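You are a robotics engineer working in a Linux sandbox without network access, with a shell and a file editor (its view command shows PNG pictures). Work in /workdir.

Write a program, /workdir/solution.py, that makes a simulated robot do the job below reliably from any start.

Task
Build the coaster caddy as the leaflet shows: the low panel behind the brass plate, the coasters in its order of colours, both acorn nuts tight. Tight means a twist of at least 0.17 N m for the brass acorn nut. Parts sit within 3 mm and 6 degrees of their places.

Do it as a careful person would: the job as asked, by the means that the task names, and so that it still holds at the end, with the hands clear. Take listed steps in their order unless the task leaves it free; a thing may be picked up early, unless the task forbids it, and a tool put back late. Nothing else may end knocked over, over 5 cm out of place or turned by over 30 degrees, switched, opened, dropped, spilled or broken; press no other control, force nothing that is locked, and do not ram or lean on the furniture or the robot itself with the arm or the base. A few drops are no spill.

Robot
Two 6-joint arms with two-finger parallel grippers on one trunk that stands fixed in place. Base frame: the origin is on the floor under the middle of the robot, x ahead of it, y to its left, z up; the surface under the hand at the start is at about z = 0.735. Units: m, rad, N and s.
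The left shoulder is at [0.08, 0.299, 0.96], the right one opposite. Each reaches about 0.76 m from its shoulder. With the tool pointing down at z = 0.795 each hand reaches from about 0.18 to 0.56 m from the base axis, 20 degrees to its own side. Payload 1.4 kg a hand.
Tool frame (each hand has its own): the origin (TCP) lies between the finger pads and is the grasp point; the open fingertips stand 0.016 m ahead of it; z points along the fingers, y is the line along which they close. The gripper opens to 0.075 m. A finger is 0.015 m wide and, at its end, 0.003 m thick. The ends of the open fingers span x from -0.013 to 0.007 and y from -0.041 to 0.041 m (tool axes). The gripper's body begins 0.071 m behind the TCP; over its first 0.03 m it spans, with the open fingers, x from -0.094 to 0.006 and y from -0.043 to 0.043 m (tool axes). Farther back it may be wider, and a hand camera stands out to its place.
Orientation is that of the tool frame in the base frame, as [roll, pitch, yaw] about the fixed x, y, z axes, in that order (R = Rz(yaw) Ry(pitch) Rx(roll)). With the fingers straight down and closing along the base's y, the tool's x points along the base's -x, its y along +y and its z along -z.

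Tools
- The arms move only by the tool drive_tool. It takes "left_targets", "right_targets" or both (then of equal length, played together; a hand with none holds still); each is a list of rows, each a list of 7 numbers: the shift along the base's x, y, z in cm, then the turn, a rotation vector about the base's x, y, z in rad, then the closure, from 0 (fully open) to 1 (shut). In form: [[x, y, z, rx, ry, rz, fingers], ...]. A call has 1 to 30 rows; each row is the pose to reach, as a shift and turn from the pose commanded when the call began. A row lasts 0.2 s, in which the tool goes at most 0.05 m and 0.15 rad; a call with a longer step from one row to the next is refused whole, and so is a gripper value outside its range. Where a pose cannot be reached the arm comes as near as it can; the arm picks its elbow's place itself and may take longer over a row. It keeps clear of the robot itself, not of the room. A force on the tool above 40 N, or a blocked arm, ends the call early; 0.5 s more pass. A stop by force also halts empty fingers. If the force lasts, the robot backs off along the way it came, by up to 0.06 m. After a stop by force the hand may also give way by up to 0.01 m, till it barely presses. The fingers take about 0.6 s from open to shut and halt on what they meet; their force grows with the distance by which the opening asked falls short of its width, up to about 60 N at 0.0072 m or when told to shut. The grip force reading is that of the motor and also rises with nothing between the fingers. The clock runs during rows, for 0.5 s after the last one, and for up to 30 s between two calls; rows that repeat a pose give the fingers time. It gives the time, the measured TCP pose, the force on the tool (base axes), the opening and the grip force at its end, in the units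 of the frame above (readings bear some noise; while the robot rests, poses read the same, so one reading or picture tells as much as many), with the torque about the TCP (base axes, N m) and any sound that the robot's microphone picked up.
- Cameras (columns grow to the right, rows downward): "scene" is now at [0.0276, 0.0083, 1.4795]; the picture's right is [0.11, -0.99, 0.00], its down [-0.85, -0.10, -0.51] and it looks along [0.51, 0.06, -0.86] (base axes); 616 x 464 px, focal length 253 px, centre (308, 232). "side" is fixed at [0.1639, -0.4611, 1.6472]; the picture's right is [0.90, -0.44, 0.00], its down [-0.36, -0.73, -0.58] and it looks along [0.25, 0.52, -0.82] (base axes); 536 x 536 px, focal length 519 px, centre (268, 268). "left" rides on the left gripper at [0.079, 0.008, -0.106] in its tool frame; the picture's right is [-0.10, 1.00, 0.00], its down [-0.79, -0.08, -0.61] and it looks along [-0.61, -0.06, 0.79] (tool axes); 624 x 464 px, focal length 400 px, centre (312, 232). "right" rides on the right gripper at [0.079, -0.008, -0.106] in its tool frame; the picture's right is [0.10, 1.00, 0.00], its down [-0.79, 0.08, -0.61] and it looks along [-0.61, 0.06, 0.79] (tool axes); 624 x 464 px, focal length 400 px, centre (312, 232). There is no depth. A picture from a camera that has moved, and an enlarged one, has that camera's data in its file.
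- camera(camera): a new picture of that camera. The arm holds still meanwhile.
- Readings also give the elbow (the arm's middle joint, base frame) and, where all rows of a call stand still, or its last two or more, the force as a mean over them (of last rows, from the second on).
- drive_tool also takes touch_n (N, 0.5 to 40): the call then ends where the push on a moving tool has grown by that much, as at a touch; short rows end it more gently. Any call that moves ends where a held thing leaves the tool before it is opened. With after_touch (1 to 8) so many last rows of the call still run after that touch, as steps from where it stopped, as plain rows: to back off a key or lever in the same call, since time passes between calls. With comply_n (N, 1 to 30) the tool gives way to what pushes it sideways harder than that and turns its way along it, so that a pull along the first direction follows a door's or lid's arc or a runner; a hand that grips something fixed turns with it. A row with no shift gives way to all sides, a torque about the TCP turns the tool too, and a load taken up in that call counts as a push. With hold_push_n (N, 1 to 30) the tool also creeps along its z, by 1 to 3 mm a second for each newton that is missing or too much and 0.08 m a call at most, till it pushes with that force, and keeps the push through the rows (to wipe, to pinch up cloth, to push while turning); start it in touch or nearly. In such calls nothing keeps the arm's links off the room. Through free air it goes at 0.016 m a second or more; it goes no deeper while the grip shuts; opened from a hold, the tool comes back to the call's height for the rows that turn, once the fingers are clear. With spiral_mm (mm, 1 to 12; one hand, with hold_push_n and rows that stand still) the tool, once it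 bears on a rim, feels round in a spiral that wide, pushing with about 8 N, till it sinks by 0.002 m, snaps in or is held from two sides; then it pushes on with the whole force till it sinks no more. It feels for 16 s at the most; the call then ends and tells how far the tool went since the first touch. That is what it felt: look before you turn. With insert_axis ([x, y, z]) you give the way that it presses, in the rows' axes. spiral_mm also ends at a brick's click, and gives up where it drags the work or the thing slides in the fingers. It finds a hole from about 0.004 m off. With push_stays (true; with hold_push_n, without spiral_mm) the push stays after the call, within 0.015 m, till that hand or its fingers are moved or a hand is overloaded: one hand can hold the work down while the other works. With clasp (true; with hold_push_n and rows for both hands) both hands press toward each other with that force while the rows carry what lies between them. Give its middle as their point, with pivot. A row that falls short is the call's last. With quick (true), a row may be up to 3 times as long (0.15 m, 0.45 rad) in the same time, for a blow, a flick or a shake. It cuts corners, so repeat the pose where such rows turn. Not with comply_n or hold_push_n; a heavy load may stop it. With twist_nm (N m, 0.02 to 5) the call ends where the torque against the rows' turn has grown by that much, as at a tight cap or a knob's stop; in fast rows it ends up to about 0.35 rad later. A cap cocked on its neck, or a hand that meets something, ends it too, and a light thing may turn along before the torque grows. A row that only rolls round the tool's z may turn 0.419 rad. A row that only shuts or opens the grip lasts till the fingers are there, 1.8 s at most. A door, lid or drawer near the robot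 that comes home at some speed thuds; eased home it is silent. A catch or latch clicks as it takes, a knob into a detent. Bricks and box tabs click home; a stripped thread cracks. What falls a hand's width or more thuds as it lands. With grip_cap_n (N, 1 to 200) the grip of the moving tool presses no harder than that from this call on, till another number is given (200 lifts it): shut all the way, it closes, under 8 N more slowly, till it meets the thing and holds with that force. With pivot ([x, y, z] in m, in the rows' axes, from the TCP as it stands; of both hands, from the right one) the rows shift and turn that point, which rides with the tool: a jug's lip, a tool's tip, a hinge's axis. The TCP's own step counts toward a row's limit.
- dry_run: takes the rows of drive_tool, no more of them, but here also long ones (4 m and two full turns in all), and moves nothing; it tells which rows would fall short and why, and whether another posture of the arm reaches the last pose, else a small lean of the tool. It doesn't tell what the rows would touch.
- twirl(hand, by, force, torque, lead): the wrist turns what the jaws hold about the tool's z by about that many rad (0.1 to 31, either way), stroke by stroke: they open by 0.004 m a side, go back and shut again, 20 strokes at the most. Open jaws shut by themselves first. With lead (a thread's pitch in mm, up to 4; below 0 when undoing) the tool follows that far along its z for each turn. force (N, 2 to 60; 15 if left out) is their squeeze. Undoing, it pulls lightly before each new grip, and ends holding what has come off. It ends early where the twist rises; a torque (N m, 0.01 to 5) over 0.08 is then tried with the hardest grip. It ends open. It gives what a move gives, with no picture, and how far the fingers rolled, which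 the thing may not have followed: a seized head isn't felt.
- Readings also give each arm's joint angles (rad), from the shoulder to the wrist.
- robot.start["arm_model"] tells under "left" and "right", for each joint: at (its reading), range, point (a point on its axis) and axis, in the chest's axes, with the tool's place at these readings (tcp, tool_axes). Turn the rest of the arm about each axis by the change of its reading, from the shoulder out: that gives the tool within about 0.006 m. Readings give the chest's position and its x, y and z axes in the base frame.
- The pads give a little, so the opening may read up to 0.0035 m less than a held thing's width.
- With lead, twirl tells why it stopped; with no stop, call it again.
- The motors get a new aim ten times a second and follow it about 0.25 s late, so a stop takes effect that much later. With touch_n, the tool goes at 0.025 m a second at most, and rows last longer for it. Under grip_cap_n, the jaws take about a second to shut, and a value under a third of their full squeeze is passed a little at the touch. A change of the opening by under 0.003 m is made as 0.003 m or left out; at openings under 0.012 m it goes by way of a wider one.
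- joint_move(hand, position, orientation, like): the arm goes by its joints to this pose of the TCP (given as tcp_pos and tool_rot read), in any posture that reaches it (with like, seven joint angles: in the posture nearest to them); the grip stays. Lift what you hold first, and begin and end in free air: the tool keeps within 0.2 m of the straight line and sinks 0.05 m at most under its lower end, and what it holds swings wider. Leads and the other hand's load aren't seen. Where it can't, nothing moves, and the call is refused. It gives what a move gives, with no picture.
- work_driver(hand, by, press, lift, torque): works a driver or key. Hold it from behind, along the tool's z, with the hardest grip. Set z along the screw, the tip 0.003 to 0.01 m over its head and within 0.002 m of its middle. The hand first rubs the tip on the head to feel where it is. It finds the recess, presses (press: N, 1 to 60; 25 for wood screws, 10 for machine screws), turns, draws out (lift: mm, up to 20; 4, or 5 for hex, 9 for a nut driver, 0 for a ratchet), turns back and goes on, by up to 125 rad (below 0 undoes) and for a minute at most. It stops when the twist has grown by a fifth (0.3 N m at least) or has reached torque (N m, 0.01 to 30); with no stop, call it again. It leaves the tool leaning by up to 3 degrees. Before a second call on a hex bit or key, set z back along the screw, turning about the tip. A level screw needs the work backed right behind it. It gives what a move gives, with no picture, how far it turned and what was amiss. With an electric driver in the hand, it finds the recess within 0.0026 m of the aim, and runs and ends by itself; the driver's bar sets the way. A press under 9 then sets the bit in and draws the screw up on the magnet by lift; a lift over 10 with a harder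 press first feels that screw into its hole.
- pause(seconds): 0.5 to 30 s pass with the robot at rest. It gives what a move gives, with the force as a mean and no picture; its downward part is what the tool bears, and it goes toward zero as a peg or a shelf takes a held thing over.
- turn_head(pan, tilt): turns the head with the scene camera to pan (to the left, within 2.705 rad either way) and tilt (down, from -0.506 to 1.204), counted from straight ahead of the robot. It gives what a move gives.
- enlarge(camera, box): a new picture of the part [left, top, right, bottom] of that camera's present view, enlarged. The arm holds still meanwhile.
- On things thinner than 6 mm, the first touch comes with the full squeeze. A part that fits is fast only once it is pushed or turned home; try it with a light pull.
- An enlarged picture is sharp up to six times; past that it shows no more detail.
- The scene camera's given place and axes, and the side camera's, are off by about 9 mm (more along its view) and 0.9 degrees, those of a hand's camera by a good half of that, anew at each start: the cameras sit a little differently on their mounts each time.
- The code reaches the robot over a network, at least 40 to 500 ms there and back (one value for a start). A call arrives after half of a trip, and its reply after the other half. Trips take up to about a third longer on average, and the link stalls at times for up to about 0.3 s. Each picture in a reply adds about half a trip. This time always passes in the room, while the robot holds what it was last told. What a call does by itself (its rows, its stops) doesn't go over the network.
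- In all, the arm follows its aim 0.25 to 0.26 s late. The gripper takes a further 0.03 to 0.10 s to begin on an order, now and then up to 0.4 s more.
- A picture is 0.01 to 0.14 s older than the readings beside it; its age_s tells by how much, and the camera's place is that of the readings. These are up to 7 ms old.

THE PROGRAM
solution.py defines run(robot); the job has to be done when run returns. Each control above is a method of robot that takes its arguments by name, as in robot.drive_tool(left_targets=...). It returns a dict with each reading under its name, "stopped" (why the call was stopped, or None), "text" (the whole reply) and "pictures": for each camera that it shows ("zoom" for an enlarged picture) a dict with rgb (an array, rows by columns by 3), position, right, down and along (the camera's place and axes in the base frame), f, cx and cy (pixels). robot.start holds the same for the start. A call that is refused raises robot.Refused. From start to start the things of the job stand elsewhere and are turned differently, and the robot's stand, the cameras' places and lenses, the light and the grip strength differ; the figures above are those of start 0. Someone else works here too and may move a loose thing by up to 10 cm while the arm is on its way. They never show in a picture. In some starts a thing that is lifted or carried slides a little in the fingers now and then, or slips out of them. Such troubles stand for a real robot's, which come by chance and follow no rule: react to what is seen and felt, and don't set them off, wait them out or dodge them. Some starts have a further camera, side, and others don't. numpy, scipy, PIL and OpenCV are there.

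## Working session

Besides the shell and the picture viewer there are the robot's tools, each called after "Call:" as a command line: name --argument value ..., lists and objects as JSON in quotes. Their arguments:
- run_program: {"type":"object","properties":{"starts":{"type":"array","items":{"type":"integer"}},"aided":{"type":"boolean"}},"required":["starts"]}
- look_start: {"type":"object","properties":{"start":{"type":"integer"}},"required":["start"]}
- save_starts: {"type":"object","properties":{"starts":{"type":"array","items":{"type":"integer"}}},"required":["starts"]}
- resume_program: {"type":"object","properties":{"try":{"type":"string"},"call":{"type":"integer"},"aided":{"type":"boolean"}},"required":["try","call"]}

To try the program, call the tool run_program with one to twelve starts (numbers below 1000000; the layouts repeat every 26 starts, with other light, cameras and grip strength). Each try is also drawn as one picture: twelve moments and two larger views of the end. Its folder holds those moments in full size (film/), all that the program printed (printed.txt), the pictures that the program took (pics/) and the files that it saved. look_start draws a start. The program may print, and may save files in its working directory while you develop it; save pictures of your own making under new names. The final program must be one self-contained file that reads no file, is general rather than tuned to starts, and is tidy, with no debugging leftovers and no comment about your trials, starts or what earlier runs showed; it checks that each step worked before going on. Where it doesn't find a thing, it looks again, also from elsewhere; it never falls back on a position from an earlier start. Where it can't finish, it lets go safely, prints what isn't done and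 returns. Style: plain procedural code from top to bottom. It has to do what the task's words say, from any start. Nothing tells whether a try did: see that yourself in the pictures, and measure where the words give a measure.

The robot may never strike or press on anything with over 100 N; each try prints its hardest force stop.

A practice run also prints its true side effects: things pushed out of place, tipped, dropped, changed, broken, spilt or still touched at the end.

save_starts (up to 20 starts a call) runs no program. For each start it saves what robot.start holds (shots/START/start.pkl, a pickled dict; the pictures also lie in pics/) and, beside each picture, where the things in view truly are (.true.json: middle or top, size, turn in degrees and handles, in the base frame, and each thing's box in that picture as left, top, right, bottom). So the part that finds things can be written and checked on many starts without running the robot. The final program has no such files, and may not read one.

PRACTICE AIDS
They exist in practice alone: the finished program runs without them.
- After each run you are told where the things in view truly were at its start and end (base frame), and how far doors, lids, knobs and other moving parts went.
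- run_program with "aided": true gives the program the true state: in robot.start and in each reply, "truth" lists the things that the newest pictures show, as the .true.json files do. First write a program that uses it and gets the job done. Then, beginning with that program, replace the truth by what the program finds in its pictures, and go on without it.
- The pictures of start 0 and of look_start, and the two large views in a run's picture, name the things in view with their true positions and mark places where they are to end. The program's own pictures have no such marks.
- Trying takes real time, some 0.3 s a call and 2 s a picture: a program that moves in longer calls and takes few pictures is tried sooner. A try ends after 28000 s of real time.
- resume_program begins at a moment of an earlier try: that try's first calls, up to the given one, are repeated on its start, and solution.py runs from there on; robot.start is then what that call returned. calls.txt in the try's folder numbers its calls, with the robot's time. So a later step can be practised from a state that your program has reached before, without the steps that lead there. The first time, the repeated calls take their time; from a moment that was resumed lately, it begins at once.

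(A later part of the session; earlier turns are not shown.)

```bash
cd /workdir; cat src/p1_shapes.py src/p2_vision.py
```

```text
"""Builds the coaster caddy with both arms.

Lengths are millimetres and poses are 4 x 4 matrices. The working frame is that of the
project board: its origin lies on the middle of the mat, x away from the robot, z up.
Every thing is a model of convex solids whose edges are fitted to the pictures.
"""
import itertools
from types import SimpleNamespace as Record

import cv2
import numpy as np
from scipy.linalg import block_diag
from scipy.spatial import ConvexHull
from scipy.spatial.transform import Rotation


# ---------------------------------------------------------------- poses

def unit(v):
    return v / np.maximum(np.linalg.norm(v, axis=-1, keepdims=True), 1e-12)


def pose(position, axes=np.eye(3)):
    T = np.eye(4)
    T[:3, :3], T[:3, 3] = axes, position
    return T


def upright(x=0, y=0, z=0, yaw=0):
    """A pose that is turned about the vertical only (degrees)."""
    return pose((x, y, z), Rotation.from_euler("z", yaw, degrees=True).as_matrix())


def raised(T, height):
    return pose((0, 0, height)) @ T


def tool_pose(position, yaw, pitch):
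    """Fingers down, then leaning ahead by pitch, then turned by yaw (degrees)."""
    return pose(position, Rotation.from_euler("ZY", [yaw, 180 - pitch], degrees=True).as_matrix())


def heading(T):
    """The yaw of an upright thing or of a leaning tool, in degrees."""
    return np.degrees(np.arctan2(-T[0, 1], T[1, 1]))


def tilt_of(T):
    return np.degrees(np.arccos(np.clip(T[2, 2], -1, 1)))


def inverse(T):
    return pose(-T[:3, :3].T @ T[:3, 3], T[:3, :3].T)


def apply(T, points):
    return points @ np.swapaxes(T[..., :3, :3], -1, -2) + (T[:3, 3] if T.ndim == 2 else T[:, None, :3, 3])


def motion(step):
    """The pose, or the poses, given by a shift and a rotation vector."""
    step = np.asarray(step, float)
    T = np.zeros(step.shape[:-1] + (4, 4))
    T[..., :3, :3] = Rotation.from_rotvec(step[..., 3:]).as_matrix()
    T[..., :3, 3], T[..., 3, 3] = step[..., :3], 1
    return T


def between(A, B):
    """Shift and rotation vector from pose A to pose B, in the axes of A."""
    T = inverse(A) @ B
    return np.r_[T[:3, 3], Rotation.from_matrix(T[:3, :3]).as_rotvec()]


def angle_between(A, B):
    return np.degrees(np.linalg.norm(between(A, B)[3:]))


def apart(A, B, lever=60):
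    """How far two poses are apart, a turn counting by what it does at the lever's end."""
    step = between(A, B)
    return max(np.linalg.norm(step[:3]), lever * np.linalg.norm(step[3:]))


def spread(shift, turn):
    """Covariance of a pose from its deviations in mm and degrees."""
    return np.diag(np.r_[np.ones(3) * shift, np.radians(np.ones(3) * turn)] ** 2 + 1e-12)


def place_of(thing):
    return thing.pose if thing.parent is None else place_of(thing.parent) @ thing.pose


def put(thing, T, parent):
    """Sets a thing at T, from now on riding with parent."""
    thing.parent = parent
    thing.pose = T if parent is None else inverse(place_of(parent)) @ T


def rides_with(thing, other):
    return thing is not None and (thing is other or rides_with(thing.parent, other))


# ---------------------------------------------------------------- models

(MAT, WALNUT, BRASS, PINE, TAN, RED, BLACK, GREEN, WINE, HOLE, PAPER, TABLE, FINGER, ROBOT,
 UNKNOWN, LINE) = range(16)
TOP_COLOURS = np.array([
    [165, 185, 172], [72, 58, 49], [125, 95, 33], [195, 154, 104], [150, 105, 48], [111, 59, 53],
    [55, 53, 50], [65, 92, 67], [90, 51, 45], [15, 10, 8], [194, 199, 183], [165, 135, 93],
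    [50, 50, 47], [50, 50, 47], [153, 138, 110], [0, 0, 0]], float)
SIDE_COLOURS = np.array([
    [92, 74, 48], [48, 37, 27], [105, 85, 30], [97, 80, 50], [100, 70, 29], [73, 36, 29],
    [30, 26, 18], [33, 40, 21], [46, 23, 14], [15, 10, 8], [194, 199, 183], [157, 130, 93],
    [36, 35, 29], [36, 35, 29], [153, 138, 110], [0, 0, 0]], float)

ROD_Y, ROD_TOP, ROD_STEP, FLOOR, RIB_TOP = 93.4, 157.0, 144.0, 10.0, 23.5
END_HEIGHT, SHOULDER, GROOVE_X = 125.0, 66.0, 50.6
SLOT_PITCH, HANDLE_HEIGHT, BLOCK_HEIGHT = 26.0, 12.0, 10.0
NUT_SEAT, THREAD_LENGTH, THREAD_PITCH = FLOOR + END_HEIGHT + HANDLE_HEIGHT, 6.0, 1.0
NUT_MIDDLE = np.array([0, 0, 8.5])


def solid(corners, material, rounding):
    """A convex solid with its face planes and, for each edge, its ends and both face normals."""
    corners = np.array(corners, float)
    hull = ConvexHull(corners)
    planes, face = np.unique(hull.equations.round(6) + 0.0, axis=0, return_inverse=True)
    face = face.ravel()
    edges = [(*corners[np.delete(hull.simplices[i], k)], planes[face[i], :3], planes[face[j], :3])
             for i, around in enumerate(hull.neighbors) for k, j in enumerate(around)
             if face[i] < face[j]]
    return Record(corners=corners, planes=planes, edges=edges, rounding=rounding,
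                  materials=np.full(len(planes), material), low=corners.min(0), high=corners.max(0))


def box(xs, ys, zs, material, rounding=0.5):
    return solid(list(itertools.product(xs, ys, zs)), material, rounding)


def lifted(outline, axis, level):
    return np.insert(np.array(outline, float), axis, level, axis=1)


def prism(outline, axis, levels, material, rounding=0.5):
    return solid(np.concatenate([lifted(outline, axis, h) for h in levels]), material, rounding)


def circle(radius, count, centre=(0, 0)):
    angles = (np.arange(count) + 0.5) * 2 * np.pi / count
    return centre + radius * np.c_[np.cos(angles), np.sin(angles)]


def painted(outline, axis, level, facing, inner, outer):
    """The border of a patch of colour on a face."""
    points, normal = lifted(outline, axis, level), np.eye(3)[axis] * facing
    if np.cross(points[1] - points[0], points[2] - points[1]) @ normal < 0:
        points = points[::-1]
    return [(a, b, normal, inner, outer) for a, b in zip(points, np.roll(points, -1, 0))]


def depth_in(solids, points):
    """How far each point lies outside the nearest solid; below zero inside."""
    return np.min([(points @ s.planes[:, :3].T + s.planes[:, 3]).max(1) for s in solids], axis=0)


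def shape(solids, marks=(), plain=(), length=5.0):
    """A model: its solids, and its edges and marks cut into short pieces. Plain solids give none."""
    lines = [(a, b, n1, n2, s.rounding, -1, -1) for s in solids for a, b, n1, n2 in s.edges]
    lines += [(np.array(a), np.array(b), n, n, 0, inner, outer) for a, b, n, inner, outer in marks]
    rows = []
    for a, b, *rest in lines:
        count = max(1, round(np.linalg.norm(b - a) / length))
        rows += [np.hstack([a + (b - a) * (k + 0.5) / count, (b - a) / (2 * count), *rest])
                 for k in range(count)]
    rows, every = np.reshape(rows, (-1, 15)), [*solids, *plain]
    middle, n1, n2 = rows[:, :3], rows[:, 6:9], rows[:, 9:12]
    cosine = (n1 * n2).sum(1, keepdims=True)
    over = [middle + 0.3 * (a + unit(a * cosine - b)) for a, b in ((n1, n2), (n2, n1))]
    rows = rows[(rows[:, 13] >= 0) | (np.minimum(*[depth_in(every, p) for p in over]) > 0)]
    corners = np.concatenate([s.corners for s in every])
    return Record(solids=every, low=corners.min(0), high=corners.max(0), middle=rows[:, :3],
                  half=rows[:, 3:6], n1=rows[:, 6:9], n2=rows[:, 9:12], rounding=rows[:, 12:13],
                  paint=rows[:, 13:15].astype(int))


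def board_shape():
    """The cutting mat with its grid, back rail, label and the holders of the parts."""
    solids = [box((-175, 175), (-370, 370), (-9, 0), MAT, 0),
              box((168.7, 175), (-370, 370), (0, 23.8), PINE, 0)]
    for s in (-1, 1):
        solids += [box((5.4, 74.6), (y + s * 4.1, y + s * 9.4), (0, 15.5), PINE, 0)
                   for y in 150 + 37 * np.arange(6)]
        solids += [box((-4.8, 64.8), (y + s * 9, y + s * 14.6), (0, 13.5), PINE, 0) for y in (-170, -240)]
        solids += [box((x + s * 4.3, x + s * 9.5), (185.4, 304.6), (0, 11.3), PINE, 0) for x in (-45, -100)]
        solids += [box((-114.8, -65.2), (s * 60 - 214.8, s * 60 - 205.2), (0, BLOCK_HEIGHT), PINE, 0)]
    xs, ys, up = -167.49 + 25.39 * np.arange(13), -353.85 + 25.41 * np.arange(29), np.eye(3)[2]
    grid = [((x, ys[0], 0), (x, ys[-1], 0), up, LINE, MAT) for x in xs]
    grid += [((xs[0], y, 0), (160, y, 0), up, LINE, MAT) for y in ys]
    return shape(solids, grid, [box((-165, -131), (-76, 76), (-1, 0.3), PAPER),
                                box((-200, 300), (-450, 450), (-40, -9), TABLE)], length=8)


def base_shape():
    sides = [-84.5, *[(k - 2.5) * SLOT_PITCH + s * 3.7 for k in range(6) for s in (-1, 1)], 84.5]
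    solids = [box((-62, 62), (-112, 112), (0, FLOOR), WALNUT, 2)]
    solids += [box((-45.5, 45.5), sides[k:k + 2], (FLOOR, RIB_TOP), WALNUT, 0.1) for k in range(0, 14, 2)]
    solids += [prism(circle(2.92, 16, (0, y)), 2, (FLOOR, ROD_TOP), BRASS, 0.8) for y in (-ROD_Y, ROD_Y)]
    return shape(solids, plain=[box((-63.5, -62), (-30, 30), (1, FLOOR), BRASS)])


def end_shape():
    """Grooves on the +y face, star on the -y face."""
    top = [(-43.2, SHOULDER), (43.2, SHOULDER), (16.2, END_HEIGHT), (-16.2, END_HEIGHT)]
    solids = [prism(top, 1, (-8, 8), WALNUT, 2.7), box((-47.3, 47.3), (-8, 8), (0, SHOULDER), WALNUT, 1.4),
              prism(circle(26.45, 24, (0, 48)), 1, (-8.6, -8), TAN, 0.1)]
    for s in (-1, 1):
        solids += [box((s * 47.3, s * 53.9), (-8, 3.4), (0, SHOULDER), WALNUT, 1.4),
                   box((s * 53.9, s * 60), (-8, 8), (0, SHOULDER), WALNUT, 1.4)]
    return shape(solids, painted(circle(3.68, 10), 2, END_HEIGHT, 1, HOLE, WALNUT))


def panel_shape(height):
    sheet = box((-3, 3), (-89.5, 89.5), (0, height), TAN, 1.2)
    sheet.materials[np.abs(sheet.planes[:, 0]) < 0.5] = WINE
    return shape([sheet])


def coaster_shape(colour):
    outline = [(32 * sx + 13 * np.cos(a), 45 + 32 * sz + 13 * np.sin(a))
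               for k, (sx, sz) in enumerate([(1, 1), (-1, 1), (-1, -1), (1, -1)])
               for a in (k + np.linspace(0, 1, 5)) * np.pi / 2]
    rings = [line for s in (-1, 1) for radius, inner, outer in ((34.4, TAN, colour), (30.8, colour, TAN))
             for line in painted(circle(radius, 36, (0, 45)), 1, 3 * s, s, inner, outer)]
    return shape([prism(outline, 1, (-3, 3), colour, 0.9)], rings)


def handle_shape():
    solids = [box((-13, 13), ys, (0, HANDLE_HEIGHT), material, 0.5)
              for ys, material in (((-108, -58.7), WALNUT), ((-58.7, 58.7), RED), ((58.7, 108), WALNUT))]
    return shape(solids, [line for y in (-ROD_Y, ROD_Y)
                          for line in painted(circle(4.17, 10, (0, y)), 2, HANDLE_HEIGHT, 1, HOLE, WALNUT)])


def nut_shape():
    profile = [(11.8, 0), (12.35, 0.6), (12.35, 11.7), (10.4, 14.9), (7.9, 17.4), (4.8, 19), (2, 19.7)]
    return shape([solid(np.concatenate([lifted(circle(r, 24), 2, z) for r, z in profile]), BRASS, 0)],
                 painted(circle(3.3, 10), 2, 0, -1, HOLE, BRASS))


# Sections of a finger in the tool frame: z, x of its near and far edge, y of its outer and inner face.
FINGER_SECTIONS = np.array([
    [15.0, 5.42, -5.13, 2.91, 0.09], [7.2, 5.47, -13.38, 4.31, 0.19], [-5.8, 5.46, -23.88, 6.6, 0.39],
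    [-12.8, 5.81, -30.49, 7.72, 0.94], [-19.8, 5.96, -36.56, 10.52, 1.29], [-27.8, 5.98, -44.1, 13.87, 1.86],
    [-37.8, 5.97, -55, 18.09, 1], [-47.8, 5.86, -75, 22.4, 1], [-71, 6, -88, 30, 1]])


def finger_shape(side):
    cuts = [[(near, side * outer, z), (near, side * inner, z), (far, side * inner, z)]
            for z, near, far, outer, inner in FINGER_SECTIONS]
    slabs = [solid(a + b, FINGER, 0) for a, b in zip(cuts, cuts[1:])]
    return shape(slabs[:6], plain=slabs[6:], length=2.5)


def gripper_shape():
    return shape([], plain=[box((-94, 6), (-43, 43), (-101, -71), ROBOT),
                            prism(circle(32, 8, (-44, 0)), 2, (-200, -101), ROBOT),
                            box((-15, 60), (-8, 8), (-140, -120), ROBOT)])


def link_shape(length):
    return shape([], plain=[prism(circle(45, 8), 2, (-35, length + 35), ROBOT)])


def new_thing(name, model, T=np.eye(4), parent=None):
    return Record(name=name, shape=model, pose=T, home=T, parent=parent, dropped=False)


def kit():
    """The board and the parts that it has holders for."""
    end = end_shape()
    things = [new_thing("board", board_shape()), new_thing("base", base_shape()),
              new_thing("right end", end, upright(30, -240)), new_thing("left end", end, upright(30, -170)),
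              new_thing("tall panel", panel_shape(64), upright(-45, 245)),
              new_thing("low panel", panel_shape(36), upright(-100, 245)),
              new_thing("handle", handle_shape(), upright(-90, -210, BLOCK_HEIGHT))]
    things += [new_thing(f"coaster {k}", coaster_shape(BLACK), upright(40, 150 + 37 * k)) for k in range(6)]
    return {thing.name: thing for thing in things}


# ---------------------------------------------------------------- vision

EDGE_WORTH = 0.4  # neighbouring pieces of an edge err alike, so each counts for less than one measurement


def new_view(picture, eye):
    """A picture, taken from the place of the frame eye."""
    rgb = np.asarray(picture["rgb"], np.float32)
    return Record(image=cv2.GaussianBlur(rgb, (0, 0), 0.6), f=picture["f"], eye=eye,
                  centre=np.array([picture["cx"], picture["cy"]]) - 0.5, size=np.array(rgb.shape[1::-1]))


def to_pixels(view, points):
    """Pixels of points that are given in the camera's own frame."""
    return points[..., :2] / np.maximum(points[..., 2:], 1.0) * view.f + view.centre


def project(view, points):
    return to_pixels(view, apply(inverse(place_of(view.eye)), points))


def colour_of(material, light):
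    return SIDE_COLOURS[material] + (TOP_COLOURS - SIDE_COLOURS)[material] * light[:, None]


def cast(view, pixels, things):
    """What each pixel should show: point, distance, material, colour and the thing's index."""
    camera = place_of(view.eye)
    rays = unit(np.c_[(pixels - view.centre) / view.f, np.ones(len(pixels))]) @ camera[:3, :3].T
    distance, material = np.full(len(rays), 5000.0), np.full(len(rays), UNKNOWN)
    light, owner = np.ones(len(rays)), np.full(len(rays), -1)
    for index, thing in enumerate(things):
        T = place_of(thing)
        origin, ways = apply(inverse(T), camera[:3, 3]), rays @ T[:3, :3]
        for s in thing.shape.solids:
            middle = (s.low + s.high) / 2 - origin
            near = np.flatnonzero(middle @ middle - (ways @ middle) ** 2 < np.sum((s.high - s.low) ** 2) / 4)
            slope = s.planes[:, :3] @ ways[near].T + 1e-12
            meet = -(s.planes[:, :3] @ origin + s.planes[:, 3])[:, None] / slope
            entries = np.where(slope < 0, meet, -np.inf)
            entry, leave = entries.max(0), np.where(slope > 0, meet, np.inf).min(0)
            hit = (entry > 0) & (entry < leave) & (entry < distance[near])
            face, near = entries[:, hit].argmax(0), near[hit]
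            distance[near], material[near], owner[near] = entry[hit], s.materials[face], index
            light[near] = np.clip(s.planes[face, :3] @ T[2, :3], 0, 1)
    return Record(point=camera[:3, 3] + rays * distance[:, None], distance=distance, material=material,
                  light=light, colour=colour_of(material, light), owner=owner)


def facing_edges(thing, origin):
    """The edge pieces of a thing that face a camera, shifted as far as their rounding makes them seem."""
    model, T = thing.shape, place_of(thing)
    sight = unit(apply(inverse(T), origin) - model.middle)
    a, b = (model.n1 * sight).sum(1), (model.n2 * sight).sum(1)
    cosine, mark = (model.n1 * model.n2).sum(1), model.paint[:, 0] >= 0
    rim, ridge = (a > 0) != (b > 0), unit(model.n1 + model.n2)
    outward = unit(np.cross(model.half, sight))
    outward *= np.sign((outward * np.where(mark[:, None], np.cross(model.half, model.n1), ridge))
                       .sum(1, keepdims=True))
    core = model.middle - model.rounding * (model.n1 + model.n2) / (1.001 + cosine[:, None])
    points = core + model.rounding * np.where(rim[:, None], outward, ridge)
    keep = np.where(mark, a > 0.2, np.where(cosine < 0.8, np.maximum(a, b) > 0.12, rim))
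    R = T[:3, :3].T
    return apply(T, points[keep]), model.half[keep] @ R, outward[keep] @ R, model.paint[keep]


def subset(record, chosen):
    return Record(**{key: value[chosen] for key, value in vars(record).items()})


def expected_edges(view, things, used):
    """The edge pieces of the used things that the view should show with some contrast."""
    camera = place_of(view.eye)
    found = [facing_edges(thing, camera[:3, 3]) for thing in used]
    e = Record(**{key: np.concatenate(parts)
                  for key, parts in zip(("point", "half", "outward", "paint"), zip(*found))})
    numbers = {id(thing): index for index, thing in enumerate(things)}
    e.owner = np.repeat([numbers[id(thing)] for thing in used], [len(f[0]) for f in found])
    e.pixel = project(view, e.point)
    e.along = project(view, e.point + e.half) - e.pixel
    e.length = np.linalg.norm(e.along, axis=1)
    e = subset(e, (e.pixel > 6).all(1) & (e.pixel < view.size - 7).all(1) & (e.length > 0.7)
               & ((e.point - camera[:3, 3]) @ camera[:3, 2] > 30))
    e.across = unit(e.along[:, ::-1] * [1, -1])
    e.across *= np.sign(((project(view, e.point + e.outward) - e.pixel) * e.across).sum(1, keepdims=True))
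    e.distance, e.line = np.linalg.norm(e.point - camera[:3, 3], axis=1), e.paint[:, 0] == LINE
    aside = np.where(e.line, 4.0, 2.0)[:, None] * e.across
    both = cast(view, np.r_[e.pixel - aside, e.pixel + aside], things)
    inner, outer = subset(both, slice(len(aside))), subset(both, slice(len(aside), None))
    mark, slack = e.paint[:, :1] >= 0, 4 + 8 * e.distance / view.f
    first = np.where(mark, colour_of(e.paint[:, 0], inner.light), inner.colour)
    second = np.where(mark, colour_of(e.paint[:, 1], outer.light), outer.colour)
    e.step, e.tones = unit(second - first), tones(second) - tones(first)
    e.contrast = np.linalg.norm(second - first, axis=1) / (np.linalg.norm(first + second, axis=1) / 2 + 30)
    seen = (inner.owner == e.owner) & (np.abs(inner.distance - e.distance) < 3 * slack)
    seen &= (np.minimum(inner.distance, outer.distance) > e.distance - slack - 4) & (outer.material != ROBOT)
    seen &= ~mark[:, 0] | (outer.owner == e.owner)
    seen &= np.where(e.line, (inner.material == MAT) & (outer.material == MAT), e.contrast > 0.2)
    return subset(e, seen)


def find_edges(view, e, reach):
    """Offset in pixels from each expected piece to the edge in the picture, and how clear that is."""
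    widest = int(np.ceil(reach.max()))
    across, along = np.arange(-widest - 3, widest + 4), np.linspace(-0.85, 0.85, 5)
    grid = (e.pixel[:, None, None] + across[:, None, None] * e.across[:, None, None]
            + along[:, None] * e.along[:, None, None]).astype(np.float32)
    strip = cv2.remap(view.image, grid.reshape(len(grid), -1, 2), None, cv2.INTER_LINEAR,
                      borderMode=cv2.BORDER_REPLICATE).reshape(len(grid), -1, len(along), 3).mean(2)
    step = ((strip[:, 3:-1] - strip[:, 1:-3]) * e.step[:, None]).sum(2)
    level = np.linalg.norm(strip[:, 3:-1] + strip[:, 1:-3], axis=2) / 2 + 30
    grey = strip.mean(2)
    dip, slant = (grey[:, 4:] + grey[:, :-4]) / 2 - grey[:, 2:-2], np.abs(grey[:, 4:] - grey[:, :-4])
    thin = (dip - slant / 2) / (grey[:, 2:-2] + 20) / 0.025 * (dip < grey[:, 2:-2] / 4)
    signal = np.where(e.line[:, None], dip, step)
    clear = np.where(e.line[:, None], thin, step / level / (0.45 * e.contrast[:, None].clip(0.3, 0.9)))
    before, here, after, offsets = signal[:, :-2], signal[:, 1:-1], signal[:, 2:], across[3:-3]
    peak = (here >= before) & (here > after) & (np.abs(offsets) <= reach[:, None] + 0.5)
    clear = peak * clear[:, 1:-1].clip(0, 1) * (0.6 + 0.4 * here / np.maximum(here.max(1, keepdims=True), 1e-6))
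    best = np.arange(len(grid)), (clear * np.exp(-0.5 * (offsets / (0.6 * reach[:, None])) ** 2)).argmax(1)
    fine = 0.5 * (before - after)[best] / np.minimum((before - 2 * here + after)[best], -1e-6)
    return offsets[best[1]] + fine.clip(-0.5, 0.5), np.where(clear[best] > 0.3, clear[best], 0)


def edge_slopes(view, e, things, frames):
    """How many pixels each edge piece moves for small motions of the frames."""
    camera = place_of(view.eye)
    local = apply(inverse(camera), e.point)
    slope = (np.c_[e.across, -(e.across * local[:, :2]).sum(1) / local[:, 2]]
             * view.f / local[:, 2:]) @ camera[:3, :3].T
    blocks = []
    for frame in frames:
        T = place_of(frame)
        sign = np.array([rides_with(t, frame) for t in things], float)[e.owner] - rides_with(view.eye, frame)
        blocks += [sign[:, None] * part @ T[:3, :3] for part in (slope, np.cross(e.point - T[:3, 3], slope))]
    return np.hstack(blocks)


def fit(views, things, used, free, rounds=6, first_reach=14):
    """Moves the free frames, given as (frame, covariance), until the models match the pictures.

    Returns each frame's new covariance and, for each used thing, how many of its edge pieces
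    should show and the share of them that was found.
    """
    frames, starts = [f for f, _ in free], [f.pose for f, _ in free]
    prior = np.zeros((6 * len(free),) * 2)
    for k, (_, covariance) in enumerate(free):
        prior[6 * k:6 * k + 6, 6 * k:6 * k + 6] = covariance
    stiffness, covariance, limits = np.linalg.inv(prior), prior, np.geomspace(first_reach, 2, rounds - 1)
    for limit in [*limits, 2]:
        rows = [np.zeros((0, 5 + len(prior)))]
        for view in views:
            e = expected_edges(view, things, used)
            if len(e.point):
                J = edge_slopes(view, e, things, frames)
                reach = np.clip(3 * np.sqrt(((J @ prior) * J).sum(1)), 2, limit)
                offset, clear = find_edges(view, e, reach)
                noise = np.maximum(np.hypot(0.35, 0.15 * view.f / e.distance), reach / 4)
                rows.append(np.c_[offset, clear * ~(e.line & (reach > 5)), noise, e.owner, e.line, J])
        rows = np.concatenate(rows)
        (offset, clear, noise, owner, line), J = rows[:, :5].T, rows[:, 5:]
        moved = np.concatenate([between(start, frame.pose) for start, frame in zip(starts, frames)])
        step = np.zeros(len(prior))
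        for _ in range(6):
            weight = EDGE_WORTH * clear / (noise ** 2 + (offset - J @ step) ** 2)
            covariance = np.linalg.inv(J.T @ (J * weight[:, None]) + stiffness)
            step = covariance @ (J.T @ (weight * offset) - stiffness @ moved)
        for k, frame in enumerate(frames):
            frame.pose = frame.pose @ motion(step[6 * k:6 * k + 6])
    good = (clear > 0) & (np.abs(offset - J @ step) < 2 * noise)
    own = {t.name: (owner == k) & (line == 0) for k, t in enumerate(things)}
    return Record(covariance={f.name: covariance[6 * k:6 * k + 6, 6 * k:6 * k + 6] for k, f in enumerate(frames)},
                  count={name: int(m.sum()) for name, m in own.items()},
                  share={name: good[m].sum() / max(m.sum(), 1) for name, m in own.items()},
                  overall=good[line == 0].sum() / max((line == 0).sum(), 20))


def tones(colours):
    """Brightness and two hues; a change of light or colour cast only adds a constant to them."""
    r, g, b = np.moveaxis(np.log(colours + 12.0), -1, 0)
    return np.stack([g, 2 * (r - g), 2 * (b - g)], -1).astype(np.float32)


def pixel_grid(low, high, count):
    gap = np.sqrt(np.prod(high - low) / count)
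    return np.mgrid[low[0] + gap / 2:high[0]:gap, low[1] + gap / 2:high[1]:gap].reshape(2, -1).T


def tones_at(view, pixels):
    return tones(view.image[pixels[:, 1].astype(int), pixels[:, 0].astype(int)])


def tone_errors(view, pixels, things):
    """How these pixels differ from the tones that the things would give them; nan where they show none."""
    hits = cast(view, pixels, things)
    return np.where(hits.owner[:, None] >= 0, tones_at(view, pixels) - tones(hits.colour), np.nan)


def tone_image(view, blur, hiding):
    """The picture's tones, and as a fourth layer where none of the hiding things is in the way."""
    columns, lines = view.size // 8
    pixels = (np.mgrid[:lines, :columns].reshape(2, -1).T[:, ::-1] + 0.5) * 8 - 0.5
    free = (cast(view, pixels, hiding).owner < 0).reshape(lines, columns).astype(np.float32)
    free = cv2.resize(cv2.erode(free, np.ones((3, 3))), tuple(view.size))
    return np.dstack([cv2.GaussianBlur(tones(view.image), (0, 0), blur), free])


def likeness(view, layers, points, expected):
    """For each set of points in the camera's frame, how well the picture follows the expected tones."""
    seen = cv2.remap(layers, to_pixels(view, points).astype(np.float32), None, cv2.INTER_LINEAR)
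    weight = seen[..., 3:] > 0.99
    total = weight.sum(1, keepdims=True) + 1e-3
    a, b = [(x - (x * weight).sum(1, keepdims=True) / total) * weight for x in (seen[..., :3], expected)]
    match = (a * b).sum((1, 2)) / np.sqrt((a * a).sum((1, 2)) * (b * b).sum((1, 2)) + 1e-3)
    return match * np.minimum(1, total[:, 0, 0] / (0.2 * len(expected)))


def rough_fit(view, things, hiding, frame, covariance, seed):
    """Random search for the pose of a frame that carries the camera, by the colours of the picture."""
    random, start = np.random.default_rng(seed), frame.pose
    mean, scatter, stiffness = np.zeros(6), 1.5 * covariance, np.linalg.inv(covariance)
    to_eye = inverse(place_of(view.eye)) @ place_of(frame)
    for blur, count in ((9, 1500), (8, 500), (6, 400), (5, 300), (4, 300), (3, 300), (2, 200), (2, 200)):
        hits = cast(view, pixel_grid(-0.08 * view.size, 1.08 * view.size, 2000), things)
        hits = subset(hits, hits.owner >= 0)
        points, expected = hits.point.astype(np.float32), tones(hits.colour)
        steps = random.multivariate_normal(mean, scatter, count)
        outer = place_of(frame) @ inverse(frame.pose) @ start
        cameras = (to_eye @ np.linalg.inv(outer @ motion(steps))).astype(np.float32)
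        scores = likeness(view, tone_image(view, blur, hiding), apply(cameras, points), expected)
        best = steps[np.argsort(0.002 * ((steps @ stiffness) * steps).sum(1) - scores)[:25]]
        scatter = 0.15 * scatter + (best - mean).T @ (best - mean) / len(best) * 0.5 + np.cov(best.T) * 0.5
        mean = best[:12].mean(0)
        frame.pose = start @ motion(mean)
    return scores.max()


def sweep(view, things, used, frame, steps, blur):
    """How well the edges of the used things would match the picture after each step of the frame."""
    e, T = expected_edges(view, things, used), place_of(frame)
    if len(e.point) < 8:
        return np.zeros(len(steps))
    e, scores = subset(e, slice(None, None, 1 + len(e.point) // 150)), []
    image = cv2.GaussianBlur(tones(view.image), (0, 0), blur)
    for some in np.array_split(steps, 1 + len(steps) // 5000):
        moves = T @ motion(some) @ inverse(T)
        moves = np.linalg.inv(moves) if rides_with(view.eye, frame) else moves
        pixels = to_pixels(view, apply(inverse(place_of(view.eye)) @ moves, e.point))
        inner, outer = [cv2.remap(image, (pixels + s * 2 * blur * e.across).astype(np.float32), None,
                                  cv2.INTER_LINEAR, borderMode=cv2.BORDER_REPLICATE) for s in (-1, 1)]
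        change = outer - inner
        size = np.maximum(np.linalg.norm(change, axis=2), 0.6 * np.linalg.norm(e.tones, axis=1))
        scores.append(((change * unit(e.tones)).sum(2) / size).sum(1) / (len(e.point) + 20))
    return np.concatenate(scores)


def span(limit, step):
    return step * np.arange(-(limit // step), limit // step + 1)


def grid_steps(x=(0,), y=(0,), z=(0,), roll=(0,), pitch=(0,), yaw=(0,)):
    """Every combination of the given shifts and turns (degrees)."""
    return np.array(list(itertools.product(x, y, z, roll, pitch, yaw))) * np.repeat([1, np.pi / 180], 3)
```

```bash
cd /workdir; cat src/p3_arms.py src/p4_moves.py
```

```text
# ---------------------------------------------------------------- the arms and their errors

JOINT_LOW = np.array([-2.583, -1.536, 0.035, -1.536, 0.035, -2.059])
JOINT_HIGH = np.array([3.019, 2.059, 3.054, 1.536, 3.107, 2.059])
JOINT_POINTS = np.array([[0, 0, -40.9], [20, 0, 0], [20, 0, 264], [-40, 0, 509], [-40, 0, 583], [-40, 0, 583]])
LINK_MASSES = np.array([1.2, 1.0, 0.4, 0.3, 0.7])
UPPER_ARM, FOREARM, FOREARM_BEND, WRIST = 264.0, np.hypot(60, 245), np.arctan2(-60, 245), 74.0
TOOL_LENGTH, TOOL_ASIDE, FULL_GAP = 166.3, 44.0, 75.0

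# What makes a hand lie elsewhere than it is read, as parts of one vector that the pictures refine:
# the joints' zero, sag and backlash, the arm's stand, the tool's seat, and a rest that soon passes.
OFFSET, SAG, LASH, STAND, TOOL, REST = [slice(6 * k, 6 * k + 6) for k in range(6)]
USUAL_ERRORS = np.radians([0] * 6 + [0, 0.04, 0.16, 0.6, 0.6, 0.6] + [0.11] * 6 + [0] * 18)
REST_SPREAD = np.radians([0.05, 0.04, 0.04, 0.06, 0.08, 0.08])
ERROR_SPREAD = np.r_[np.radians([2.5] * 6 + [0, 0.05, 0.1, 0.4, 0.4, 0.4] + [0.04] * 6), [15, 15, 8],
                     np.radians([0.7, 0.7, 1.2]), [1] * 3, np.radians([0.4] * 3), REST_SPREAD]
ERROR_DRIFT = np.r_[np.radians([0.01] * 6), [0] * 12, [0.03] * 3, [0] * 15]


class Unfinished(Exception):
    """A step of the job did not work."""


class Slipped(Exception):
    """A load has left the fingers."""


def chain(side, joints):
    """Points and axes of the joints, and the tool's pose, in the frame of the shoulder."""
    axes = np.array([[0, 0, -side], [0, 1, 0], [0, 1, 0], [0, 1, 0], [-side, 0, 0], [0, 1, 0]], float)
    turns, points, T = Rotation.from_rotvec(axes * joints[:, None]).as_matrix(), JOINT_POINTS.copy(), np.eye(4)
    for k, point in enumerate(JOINT_POINTS):
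        points[k], axes[k] = apply(T, point), T[:3, :3] @ axes[k]
        T = T @ pose(point - turns[k] @ point, turns[k])
    home = pose((TOOL_ASIDE - 40, -side * TOOL_LENGTH, 583), [[1, 0, 0], [0, 0, -side], [0, side, 0]])
    return points, axes, T @ home


def solve_joints(side, T):
    """The joints that put the tool at T in the frame of the shoulder, or None."""
    wrist = T[:3, 3] - TOOL_LENGTH * T[:3, 2] - TOOL_ASIDE * T[:3, 0]
    bearing = np.arctan2(wrist[1], wrist[0])
    ahead = np.cos(bearing) * T[0, 2] + np.sin(bearing) * T[1, 2]
    aside = np.cos(bearing) * T[1, 2] - np.sin(bearing) * T[0, 2]
    lean = np.arctan2(ahead, T[2, 2]) % (2 * np.pi)
    out, up = np.hypot(*wrist[:2]) - 20 - WRIST * np.sin(lean), wrist[2] - WRIST * np.cos(lean)
    cosine = (out ** 2 + up ** 2 - UPPER_ARM ** 2 - FOREARM ** 2) / (2 * UPPER_ARM * FOREARM)
    if abs(cosine) > 1:
        return None
    bend = np.arccos(cosine)
    shoulder = np.arctan2(out, up) - np.arctan2(FOREARM * np.sin(bend), UPPER_ARM + FOREARM * cosine)
    elbow = bend - FOREARM_BEND
    joints = np.array([-side * bearing, shoulder, elbow, lean - shoulder - elbow,
                       np.arccos(np.clip(-side * aside, -1, 1)), 0])
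    roll = chain(side, joints)[2][:3, :3].T @ T[:3, :3]
    joints[5] = -side * np.arctan2(roll[1, 0], roll[0, 0])
    return joints


def gravity_torques(side, joints):
    points, axes, T = chain(side, joints)
    centres = np.r_[(points[1:4] + points[2:5]) / 2, [points[4], apply(T, np.array([-30, 0, -100]))]]
    carried = LINK_MASSES * (np.arange(5) >= np.arange(6)[:, None] - 1)
    levers = (carried[..., None] * (centres - points[:, None])).sum(1) / 1000
    return 9.8 * (axes[:, 1] * levers[:, 0] - axes[:, 0] * levers[:, 1])


def lag_after(arm, change, torques):
    """On which side of its backlash each link stands after the motors have turned by change."""
    dragged = np.clip(arm.lag - change / np.maximum(arm.errors[LASH], 5e-4), -1, 1)
    return np.where(np.abs(torques) > 0.08, np.sign(torques), dragged)


def joint_errors(arm, joints, lag=None):
    return (arm.errors[OFFSET] + arm.errors[REST] + arm.errors[SAG] * gravity_torques(arm.side, joints)
            + arm.errors[LASH] * (arm.lag if lag is None else lag))


def true_chain(arm, joints):
    """Where the joints and the hand really are at these joint readings."""
    points, axes, T = chain(arm.side, joints + joint_errors(arm, joints))
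    stand = arm.stand @ motion(arm.errors[STAND])
    return apply(stand, points), axes @ stand[:3, :3].T, stand @ T @ motion(arm.errors[TOOL])


def joints_for(arm, T):
    """The joint readings at which the hand is really at T, or None if that is out of reach."""
    stand = arm.stand @ motion(arm.errors[STAND])
    real = solve_joints(arm.side, inverse(stand) @ T @ inverse(motion(arm.errors[TOOL])))
    if real is None:
        return None
    joints = real - joint_errors(arm, real - arm.errors[OFFSET])
    lag = lag_after(arm, 6 * (joints - arm.joints), gravity_torques(arm.side, joints))
    joints = real - joint_errors(arm, joints, lag)
    return joints if joint_room(joints) > 0.01 else None


def reachable(arm, poses):
    """The joint readings for these poses of the hand, up to the first that is out of reach."""
    return list(itertools.takewhile(lambda joints: joints is not None, (joints_for(arm, T) for T in poses)))


def joint_room(joints):
    """How far the arm is from the nearest joint stop or from being stretched out."""
    return min((joints - JOINT_LOW).min(), (JOINT_HIGH - joints).min(), (joints[2] + FOREARM_BEND - 0.25) / 3)


def error_slopes(arm):
    """How the hand moves, in its own axes, for a change in each of the errors."""
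    points, axes, T = true_chain(arm, arm.joints)
    stand = arm.stand @ motion(arm.errors[STAND])
    joints = np.r_[np.cross(axes, T[:3, 3] - points).T, axes.T]
    shifted = np.r_[stand[:3, :3], np.zeros((3, 3))]
    turned = np.r_[np.cross(stand[:3, :3].T, T[:3, 3] - stand[:3, 3]).T, stand[:3, :3]]
    own = np.kron(np.eye(2), T[:3, :3].T)
    joints, sag = own @ joints, gravity_torques(arm.side, arm.joints)
    return np.c_[joints, joints * sag, joints * arm.lag, own @ shifted, own @ turned, np.eye(6), joints]


def hand_covariance(arm):
    H = error_slopes(arm)
    return H @ arm.doubt @ H.T + spread(0.1, 0.02)


def learn_errors(arm, covariance):
    """Kalman update of the arm's errors from its hand's fitted pose and that pose's covariance."""
    before = arm.errors
    for _ in range(3):
        H, expected = error_slopes(arm), hand_covariance(arm)
        gain = arm.doubt @ H.T @ np.linalg.inv(expected)
        arm.errors = before + gain @ (between(true_chain(arm, arm.joints)[2], arm.hand.pose)
                                      + H @ (arm.errors - before))
    arm.doubt = arm.doubt - gain @ (expected - covariance) @ gain.T + np.diag(ERROR_DRIFT ** 2)


def camera_pose(picture):
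    axes = np.array([picture["right"], picture["down"], picture["along"]]).T
    return pose(1000 * np.array(picture["position"]), Rotation.from_matrix(axes).as_matrix())


def read_tool(reply, name):
    return pose(1000 * np.array(reply[name + "_tcp_pos"]),
                Rotation.from_euler("xyz", reply[name + "_tool_rot"]).as_matrix())


def new_arm(start, name, side):
    shoulder = pose(1000 * np.array(start["chest position"]) + (60, 300 * side, 0))
    hand = new_thing(name + " hand", gripper_shape())
    mount = inverse(read_tool(start, name)) @ camera_pose(start["pictures"][name])
    return Record(name=name, side=side, shoulder=shoulder, stand=shoulder, hand=hand, errors=USUAL_ERRORS,
                  doubt=np.diag(ERROR_SPREAD ** 2), eye=new_thing(name + " eye", None, mount, hand),
                  fingers=[new_thing(f"{name} finger {s}", finger_shape(s), parent=hand) for s in (-1, 1)],
                  links=[new_thing(f"{name} link {k}", link_shape(length))
                         for k, length in enumerate((UPPER_ARM, FOREARM, WRIST))]
                  + [new_thing(name + " camera", shape([], plain=[box((68, 98), (-22, 22), (-135, -100), ROBOT)]),
                               parent=hand)],
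                  grip=new_thing(name + " grip", None, parent=hand), load=None, way=None, origin=None,
                  opening=FULL_GAP, joints=np.zeros(6), lag=np.zeros(6), command=read_tool(start, name))


def follow(arm, joints):
    """Brings the arm's model to these joint readings."""
    kept = np.ones(len(arm.errors))
    kept[REST] = np.exp(-np.abs(joints - arm.joints) / 0.02)
    arm.errors, arm.doubt = arm.errors * kept, arm.doubt * np.outer(kept, kept)
    arm.doubt[REST, REST] += np.diag((1 - kept[REST] ** 2) * REST_SPREAD ** 2)
    arm.lag = lag_after(arm, joints - arm.joints, gravity_torques(arm.side, joints))
    points, axes, arm.hand.pose = true_chain(arm, joints)
    arm.joints = joints
    for link, a, b, axis in zip(arm.links, points[1:4], points[2:5], axes[1:4]):
        link.pose = pose(a, np.c_[axis, np.cross(unit(b - a), axis), unit(b - a)])


def take_readings(cell, reply):
    for arm in cell.arms:
        arm.read = read_tool(reply, arm.name)
        arm.gap, arm.twist = 1000 * reply[arm.name + "_finger_gap"], reply[arm.name + "_ft_torque"][2]
        joints = solve_joints(arm.side, inverse(arm.shoulder) @ arm.read)
        follow(arm, np.delete(reply[arm.name + "_joint angles"], 2) if joints is None else joints)
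        for s, finger in zip((-1, 1), arm.fingers):
            finger.pose = pose((0, s * arm.gap / 2, 0))


def rows_for(arm, targets):
    """Rows of drive_tool for tool poses as the robot reads them."""
    turns = Rotation.from_matrix([T[:3, :3] @ arm.command[:3, :3].T for T in targets]).as_rotvec()
    closure = float(np.clip(1 - arm.opening / FULL_GAP, 0, 1))
    return [[*map(float, (T[:3, 3] - arm.command[:3, 3]) / 10), *map(float, turn), closure]
            for T, turn in zip(targets, turns)]


def as_read(arm, joints):
    return arm.shoulder @ chain(arm.side, joints)[2]


def drive(cell, arm, targets, touching=False, **options):
    """Sends the tool through poses as the robot reads them. Tells whether it got to the last one.

    The next move counts from where the tool came to rest, which makes up for sag and friction.
    After a move that ends touching something, it counts from where the tool was sent.
    """
    for first in range(0, len(targets), 30):
        some = targets[first:first + 30]
        reply = cell.robot.drive_tool(**{arm.name + "_targets": rows_for(arm, some)}, **options)
        short = reply["stopped"] or "out of reach" in reply["text"]
        for T in some[:-1]:
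            passed = solve_joints(arm.side, inverse(arm.shoulder) @ T)
            if not short and passed is not None and np.linalg.norm(T[:3, 3] - some[-1][:3, 3]) > 5:
                follow(arm, passed)
        take_readings(cell, reply)
        arm.command = arm.read if short or not touching and first + 30 >= len(targets) else some[-1]
        if short and arm.load:
            take_readings(cell, cell.robot.pause(seconds=1))
        if any(holder.load and holder.gap < 2 for holder in cell.arms):
            raise Slipped
        if short:
            return False
    return True


# ---------------------------------------------------------------- clearance and routes

BODY_SPHERES = np.array(
    [(x, y, -87, 19) for x in (-80, -56, -32, -8) for y in (-33, -11, 11, 33)]
    + [(-44, 0, z, 36) for z in (-125, -155, -185)]
    + [(83, 0, -116, 21), (55, 0, -125, 12), (35, 0, -128, 12), (12, 0, -132, 14)], float)
TRAVEL_ROOM, ARM_ROOM = 12.0, 70.0


def surroundings():
    """Space to keep out of: the leaflet behind the mat, the neighbours beside it, the table."""
    return new_thing("surroundings", shape([], plain=[
        box((185, 500), (-900, 900), (-50, 330), UNKNOWN), box((-200, 185), (400, 900), (-50, 80), UNKNOWN),
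        box((-260, 185), (-900, 900), (-80, -9), UNKNOWN)]))


def robot_shape():
    """The plate on which the arms stand, their feet and the post of the head."""
    feet = [box((0, 120), (y - 60, y + 60), (840, 895), ROBOT) for y in (-300, 300)]
    return shape([], plain=[box((-100, 165), (-450, 450), (700, 840), ROBOT),
                            box((-60, 50), (-50, 50), (840, 1500), ROBOT), *feet])


def hand_spheres(gap, load=None):
    """Spheres (x, y, z, radius) in the tool frame that cover the hand and what it holds."""
    levels = np.linspace(15, -71, 12)
    near, far, outer = [np.interp(-levels, -FINGER_SECTIONS[:, 0], FINGER_SECTIONS[:, k]) for k in (1, 2, 3)]
    finger = np.array([(x, gap / 2 + y, z, 1) for z, a, b, thick in zip(levels, near, far, outer)
                       for x in np.linspace(a, b, 2 + int((a - b) / 10))
                       for y in (1, np.interp(x, (b - 1, max(b, -13)), (2 if z > -40 else thick / 2, thick - 1)))])
    parts = [BODY_SPHERES, finger, finger * (1, -1, 1, 1)]
    if load is not None:
        points = apply(load.parent.pose @ load.pose, load.shape.middle[load.shape.paint[:, 0] < 0])
        parts.append(np.c_[points, np.zeros(len(points))])
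    return np.concatenate(parts)


def arm_spheres(arm, joints, of_hand):
    """Spheres that cover the links and the hand, in the board's frame."""
    points, _, T = true_chain(arm, joints)
    links = np.concatenate([np.linspace(points[k], points[k + 1], n)[1:] for k, n in ((1, 5), (2, 6), (3, 2))])
    return np.r_[np.c_[links, np.full(len(links), 42)], np.c_[apply(T, of_hand[:, :3]), of_hand[:, 3]]]


def room_to_things(spheres, things, enough=30.0):
    """The least distance from the spheres to the things, up to enough."""
    room = enough
    for thing in things:
        local, radius = apply(inverse(place_of(thing)), spheres[:, :3]), spheres[:, 3]
        near = np.maximum(thing.shape.low - local, local - thing.shape.high).max(1) - radius < room
        local, radius = local[near], radius[near]
        for s in thing.shape.solids if len(local) else ():
            outside = np.linalg.norm(np.maximum(np.maximum(s.low - local, local - s.high), 0), axis=1)
            near = outside - radius <= max(room, 0)
            if near.any():
                distance = np.maximum(depth_in([s], local[near]), np.where(outside > 0, outside, -1e3)[near])
                room = min(room, (distance - radius[near]).min())
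    return room


def coarse_spheres(spheres):
    return np.r_[spheres[spheres[:, 3] > 5], spheres[spheres[:, 3] <= 5][::12]]


def room_between(spheres, others):
    a, b = coarse_spheres(spheres), coarse_spheres(others)
    return (np.linalg.norm(a[:, None, :3] - b[:, :3], axis=2) - a[:, 3:] - b[:, 3]).min()


def other_arm(cell, arm):
    return cell.arms[arm is cell.arms[0]]


def present_spheres(arm):
    return arm_spheres(arm, arm.joints, hand_spheres(arm.gap, arm.load))


def obstacles(cell, *but):
    return [t for t in [*cell.things.values(), cell.surroundings, cell.body]
            if not any(t is x for x in (*but, *[arm.load for arm in cell.arms]))]


def joint_line(a, b, step):
    return np.linspace(a, b, 2 + int(np.abs(b - a).max() / step))[1:]


def find_route(cell, arm, goal):
    """Joint poses that lead to the goal clear of everything, or None. Only near its ends may a route be tight."""
    of_hand, things = hand_spheres(arm.gap if arm.load else arm.opening, arm.load), obstacles(cell)
    other = present_spheres(other_arm(cell, arm))
    ends = [arm_spheres(arm, joints, of_hand) for joints in (arm.joints, goal)]
    rooms = [room_to_things(spheres, things, 60) for spheres in ends]
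    if rooms[1] < 3 or room_between(ends[1], other) < ARM_ROOM:
        return None
    wanted = min(TRAVEL_ROOM + 2 * np.sqrt(np.trace(hand_covariance(arm)[:3, :3])), 50)
    wanted_between = min(ARM_ROOM, room_between(ends[0], other)) - 2

    def is_clear(path):
        spheres = np.array([arm_spheres(arm, joints, of_hand) for joints in path])
        if room_between(spheres.reshape(-1, 4), other) < wanted_between:
            return False
        near_ends = [room - 2 + np.linalg.norm((spheres - end)[..., :3], axis=2) / 8 for room, end in zip(rooms, ends)]
        spheres[..., 3] += np.minimum(wanted, np.minimum(*near_ends))
        return room_to_things(spheres.reshape(-1, 4), things, 1) > 0

    random, drawn_in = np.random.default_rng(0), np.array([0, -0.3, 0, 0, 0, 0])
    detours = [[np.clip(arm.joints + (goal - arm.joints) * share + size * (drawn_in + random.normal(0, 0.3, 6)),
                        JOINT_LOW + 0.05, JOINT_HIGH - 0.05) for share in shares]
               for size in np.linspace(0.2, 2, 60) for shares in ([0.5], [0.1, 0.9])]
    for height in (40, 80, 130):
        over = [joints_for(arm, raised(true_chain(arm, joints)[2], height)) for joints in (arm.joints, goal)]
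        detours += [via for via in (over[:1], over[1:], over) if all(joints is not None for joints in via)]
    routes = [[arm.joints, *via, goal] for via in [[], *detours] if all(joint_room(j) > 0 for j in via)]
    routes.sort(key=lambda r: np.linalg.norm(np.diff(r, axis=0) * (2, 2, 2, 1, 1, 0.5), axis=1).sum())
    for route in routes:
        if all(is_clear(joint_line(a, b, step)) for step in (0.3, 0.025) for a, b in zip(route, route[1:])):
            return route
    return None


def eased(count):
    """Shares of a way for so many rows, starting and ending gently."""
    return (1 - np.cos(np.pi * np.arange(1, count + 1) / count)) / 2


def route_poses(arm, route):
    targets = []
    for a, b in zip(route, route[1:]):
        poses = [as_read(arm, joints) for joints in np.linspace(a, b, 9)]
        steps = np.array([between(A, B) for A, B in zip(poses, poses[1:])])
        count = 8 * (np.linalg.norm(steps.reshape(-1, 2, 3), axis=2) / (25, 0.08)).max()
        targets += [as_read(arm, a + (b - a) * share) for share in eased(2 + int(count))]
    return targets


def travel(cell, arm, T):
    """Takes the hand to T through free air, moving the other arm aside if need be."""
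    goal = joints_for(arm, T)
    route = None if goal is None else find_route(cell, arm, goal)
    if route is None and goal is not None and other_arm(cell, arm).load is None:
        park(cell, other_arm(cell, arm))
        route = find_route(cell, arm, goal)
    return route is not None and drive(cell, arm, route_poses(arm, route) + [as_read(arm, goal)])


def park(cell, arm):
    goal = solve_joints(arm.side, tool_pose((170, 130 * arm.side, 50), 0, 10))
    if np.abs(goal - arm.joints).max() < 0.05:
        return True
    route = find_route(cell, arm, goal)
    return route is not None and drive(cell, arm, route_poses(arm, route))


def straight(cell, arm, T, speed=8.0, rest=1, **options):
    """Moves the hand in a straight line to T, by about speed mm a row."""
    start = arm.hand.pose
    step = between(start, T)
    count = 1 + int(max(np.linalg.norm(step[:3]) / speed, np.linalg.norm(step[3:]) / 0.07))
    path = [joints_for(arm, start @ motion(step * share)) for share in eased(count)]
    if path[-1] is None:
        return False
    targets = [as_read(arm, joints) for joints in path if joints is not None]
    return drive(cell, arm, targets + targets[-1:] * rest, **options)


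# ---------------------------------------------------------------- looking

def hand_things(arm):
    return [arm.hand, *arm.fingers]


def everything(cell):
    return [*cell.things.values(), *[t for arm in cell.arms for t in hand_things(arm) + arm.links]]


def hand_view(cell, arm):
    return new_view(cell.robot.camera(camera=arm.name)["pictures"][arm.name], arm.eye)


def looking_at(arm, point, yaw, pitch, distance):
    """The hand's pose that shows a point just beyond the fingertips in its camera."""
    T = tool_pose((0, 0, 0), yaw, pitch)
    sight = apply(T @ arm.eye.pose, distance * unit(np.array([0, -0.23, 1])))
    return pose(np.array(point) - sight, T[:3, :3])


def scene_view(cell, points):
    """An enlarged picture from the head of the part of the room in which the points lie."""
    pixels = project(cell.overview, np.array(points, float))
    half = cell.overview.size * np.clip(((np.ptp(pixels, axis=0) + 12) / cell.overview.size).max(), 1 / 6, 1) / 2
    middle = np.clip((pixels.min(0) + pixels.max(0)) / 2, half, cell.overview.size - half)
    low, high = middle - half, middle + half
    reply = cell.robot.enlarge(camera="scene", box=[int(x) for x in (*low, *high)])
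    return new_view(reply["pictures"]["zoom"], cell.overview.eye)


def corners_of(low, high):
    return np.array(list(itertools.product(*zip(low, high))), float)


def find_board(cell):
    """Finds the board with the head's camera, which places the robot in the board's frame."""
    things, board = list(cell.things.values()), cell.things["board"]
    for attempt, (pan, tilt) in enumerate([(0, 1.0), (0.25, 0.95), (-0.25, 0.95), (0, 0.85)]):
        cell.robot.turn_head(pan=pan, tilt=tilt)
        picture = cell.robot.camera(camera="scene")["pictures"]["scene"]
        eye = new_thing("head", None, camera_pose(picture), cell.body)
        cell.overview, cell.body.pose = new_view(picture, eye), upright(-470, 0, -744)
        rough_fit(cell.overview, things, [], cell.body, spread((50, 100, 10), (0.5, 0.5, 3)), attempt)
        camera, stand = place_of(eye), cell.body.pose
        cell.body.pose = upright(stand[0, 3], stand[1, 3], -744, np.degrees(np.arctan2(stand[1, 0], stand[0, 0])))
        put(eye, camera, cell.body)
        view = scene_view(cell, corners_of((-200, -400, 0), (200, 400, 100)))
        if fit([view], things, things, [(eye, spread(15, 1.5))], rounds=9).share[board.name] > 0.5:
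            stand = place_of(eye) @ inverse(camera_pose(picture))
            camera, yaw = place_of(eye), np.degrees(np.arctan2(stand[1, 0], stand[0, 0]))
            middle = apply(inverse(stand), np.zeros(3))
            cell.body.pose = inverse(upright(middle[0], middle[1], 744, -yaw))
            put(eye, camera, cell.body)
            for arm in cell.arms:
                arm.stand = cell.body.pose @ arm.shoulder
                follow(arm, arm.joints)
            return
    raise Unfinished("the board with the kit was not found")


def find_mount(arm, view):
    """Finds where the camera sits on the hand from the fingers in its picture."""
    steps = grid_steps(span(18, 2), span(14, 1), span(20, 2))
    nominal, own = arm.eye.pose, hand_things(arm)
    arm.eye.pose = nominal @ motion(steps[sweep(view, own, arm.fingers, arm.eye, steps, 2).argmax()])
    if fit([view], own, arm.fingers, [(arm.eye, spread(4, 0.3))]).overall > 0.6:
        return True
    arm.eye.pose = nominal
    return False


def locate_hand(cell, arm, view):
    """Finds the hand on the board while its place is still unsure, and learns from it."""
    things, covariance = list(cell.things.values()), hand_covariance(arm)
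    for seed in range(3):
        arm.hand.pose = true_chain(arm, arm.joints)[2]
        if seed or np.trace(covariance[:3, :3]) > 9:
            rough_fit(view, things, hand_things(arm), arm.hand, covariance + spread(2, 0.3), seed)
        found = fit([view], everything(cell), things, [(arm.hand, spread(8, 2))], rounds=8)
        if found.overall > 0.55:
            measured = np.linalg.inv(found.covariance[arm.hand.name] + spread(0.1, 0.02))
            doubt = np.linalg.inv(measured + np.linalg.inv(covariance))
            expected = true_chain(arm, arm.joints)[2]
            arm.hand.pose = expected @ motion(doubt @ measured @ between(expected, arm.hand.pose))
            learn_errors(arm, doubt)
            return True
    arm.hand.pose = true_chain(arm, arm.joints)[2]
    return False


def calibrate(cell, arm):
    """Looks at the board from several postures to learn how the arm differs from its readings."""
    mounted, located = False, 0
    for y, yaw, pitch, distance in [(140, 0, 20, 400), (150, -45, 25, 350), (60, -90, 20, 330), (200, 35, 15, 330),
                                    (200, 0, 0, 300), (40, -20, 45, 300), (100, -60, 5, 320), (150, 0, 35, 300)]:
        if located < 6 and travel(cell, arm, looking_at(arm, (0, y * arm.side, 20), yaw * arm.side, pitch, distance)):
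            view = hand_view(cell, arm)
            mounted = mounted or find_mount(arm, view)
            located += mounted and locate_hand(cell, arm, view)
    if located < 3:
        raise Unfinished(f"the {arm.name} hand's camera did not find the board")


def new_cell(robot):
    """All that is known of the robot and the things around it."""
    cell = Record(robot=robot, things=kit(), surroundings=surroundings(), overview=None,
                  body=new_thing("robot", robot_shape(), upright(-470, 0, -744)),
                  arms=[new_arm(robot.start, "left", 1), new_arm(robot.start, "right", -1)])
    for arm in cell.arms:
        arm.stand = cell.body.pose @ arm.shoulder
    take_readings(cell, robot.start)
    return cell
```

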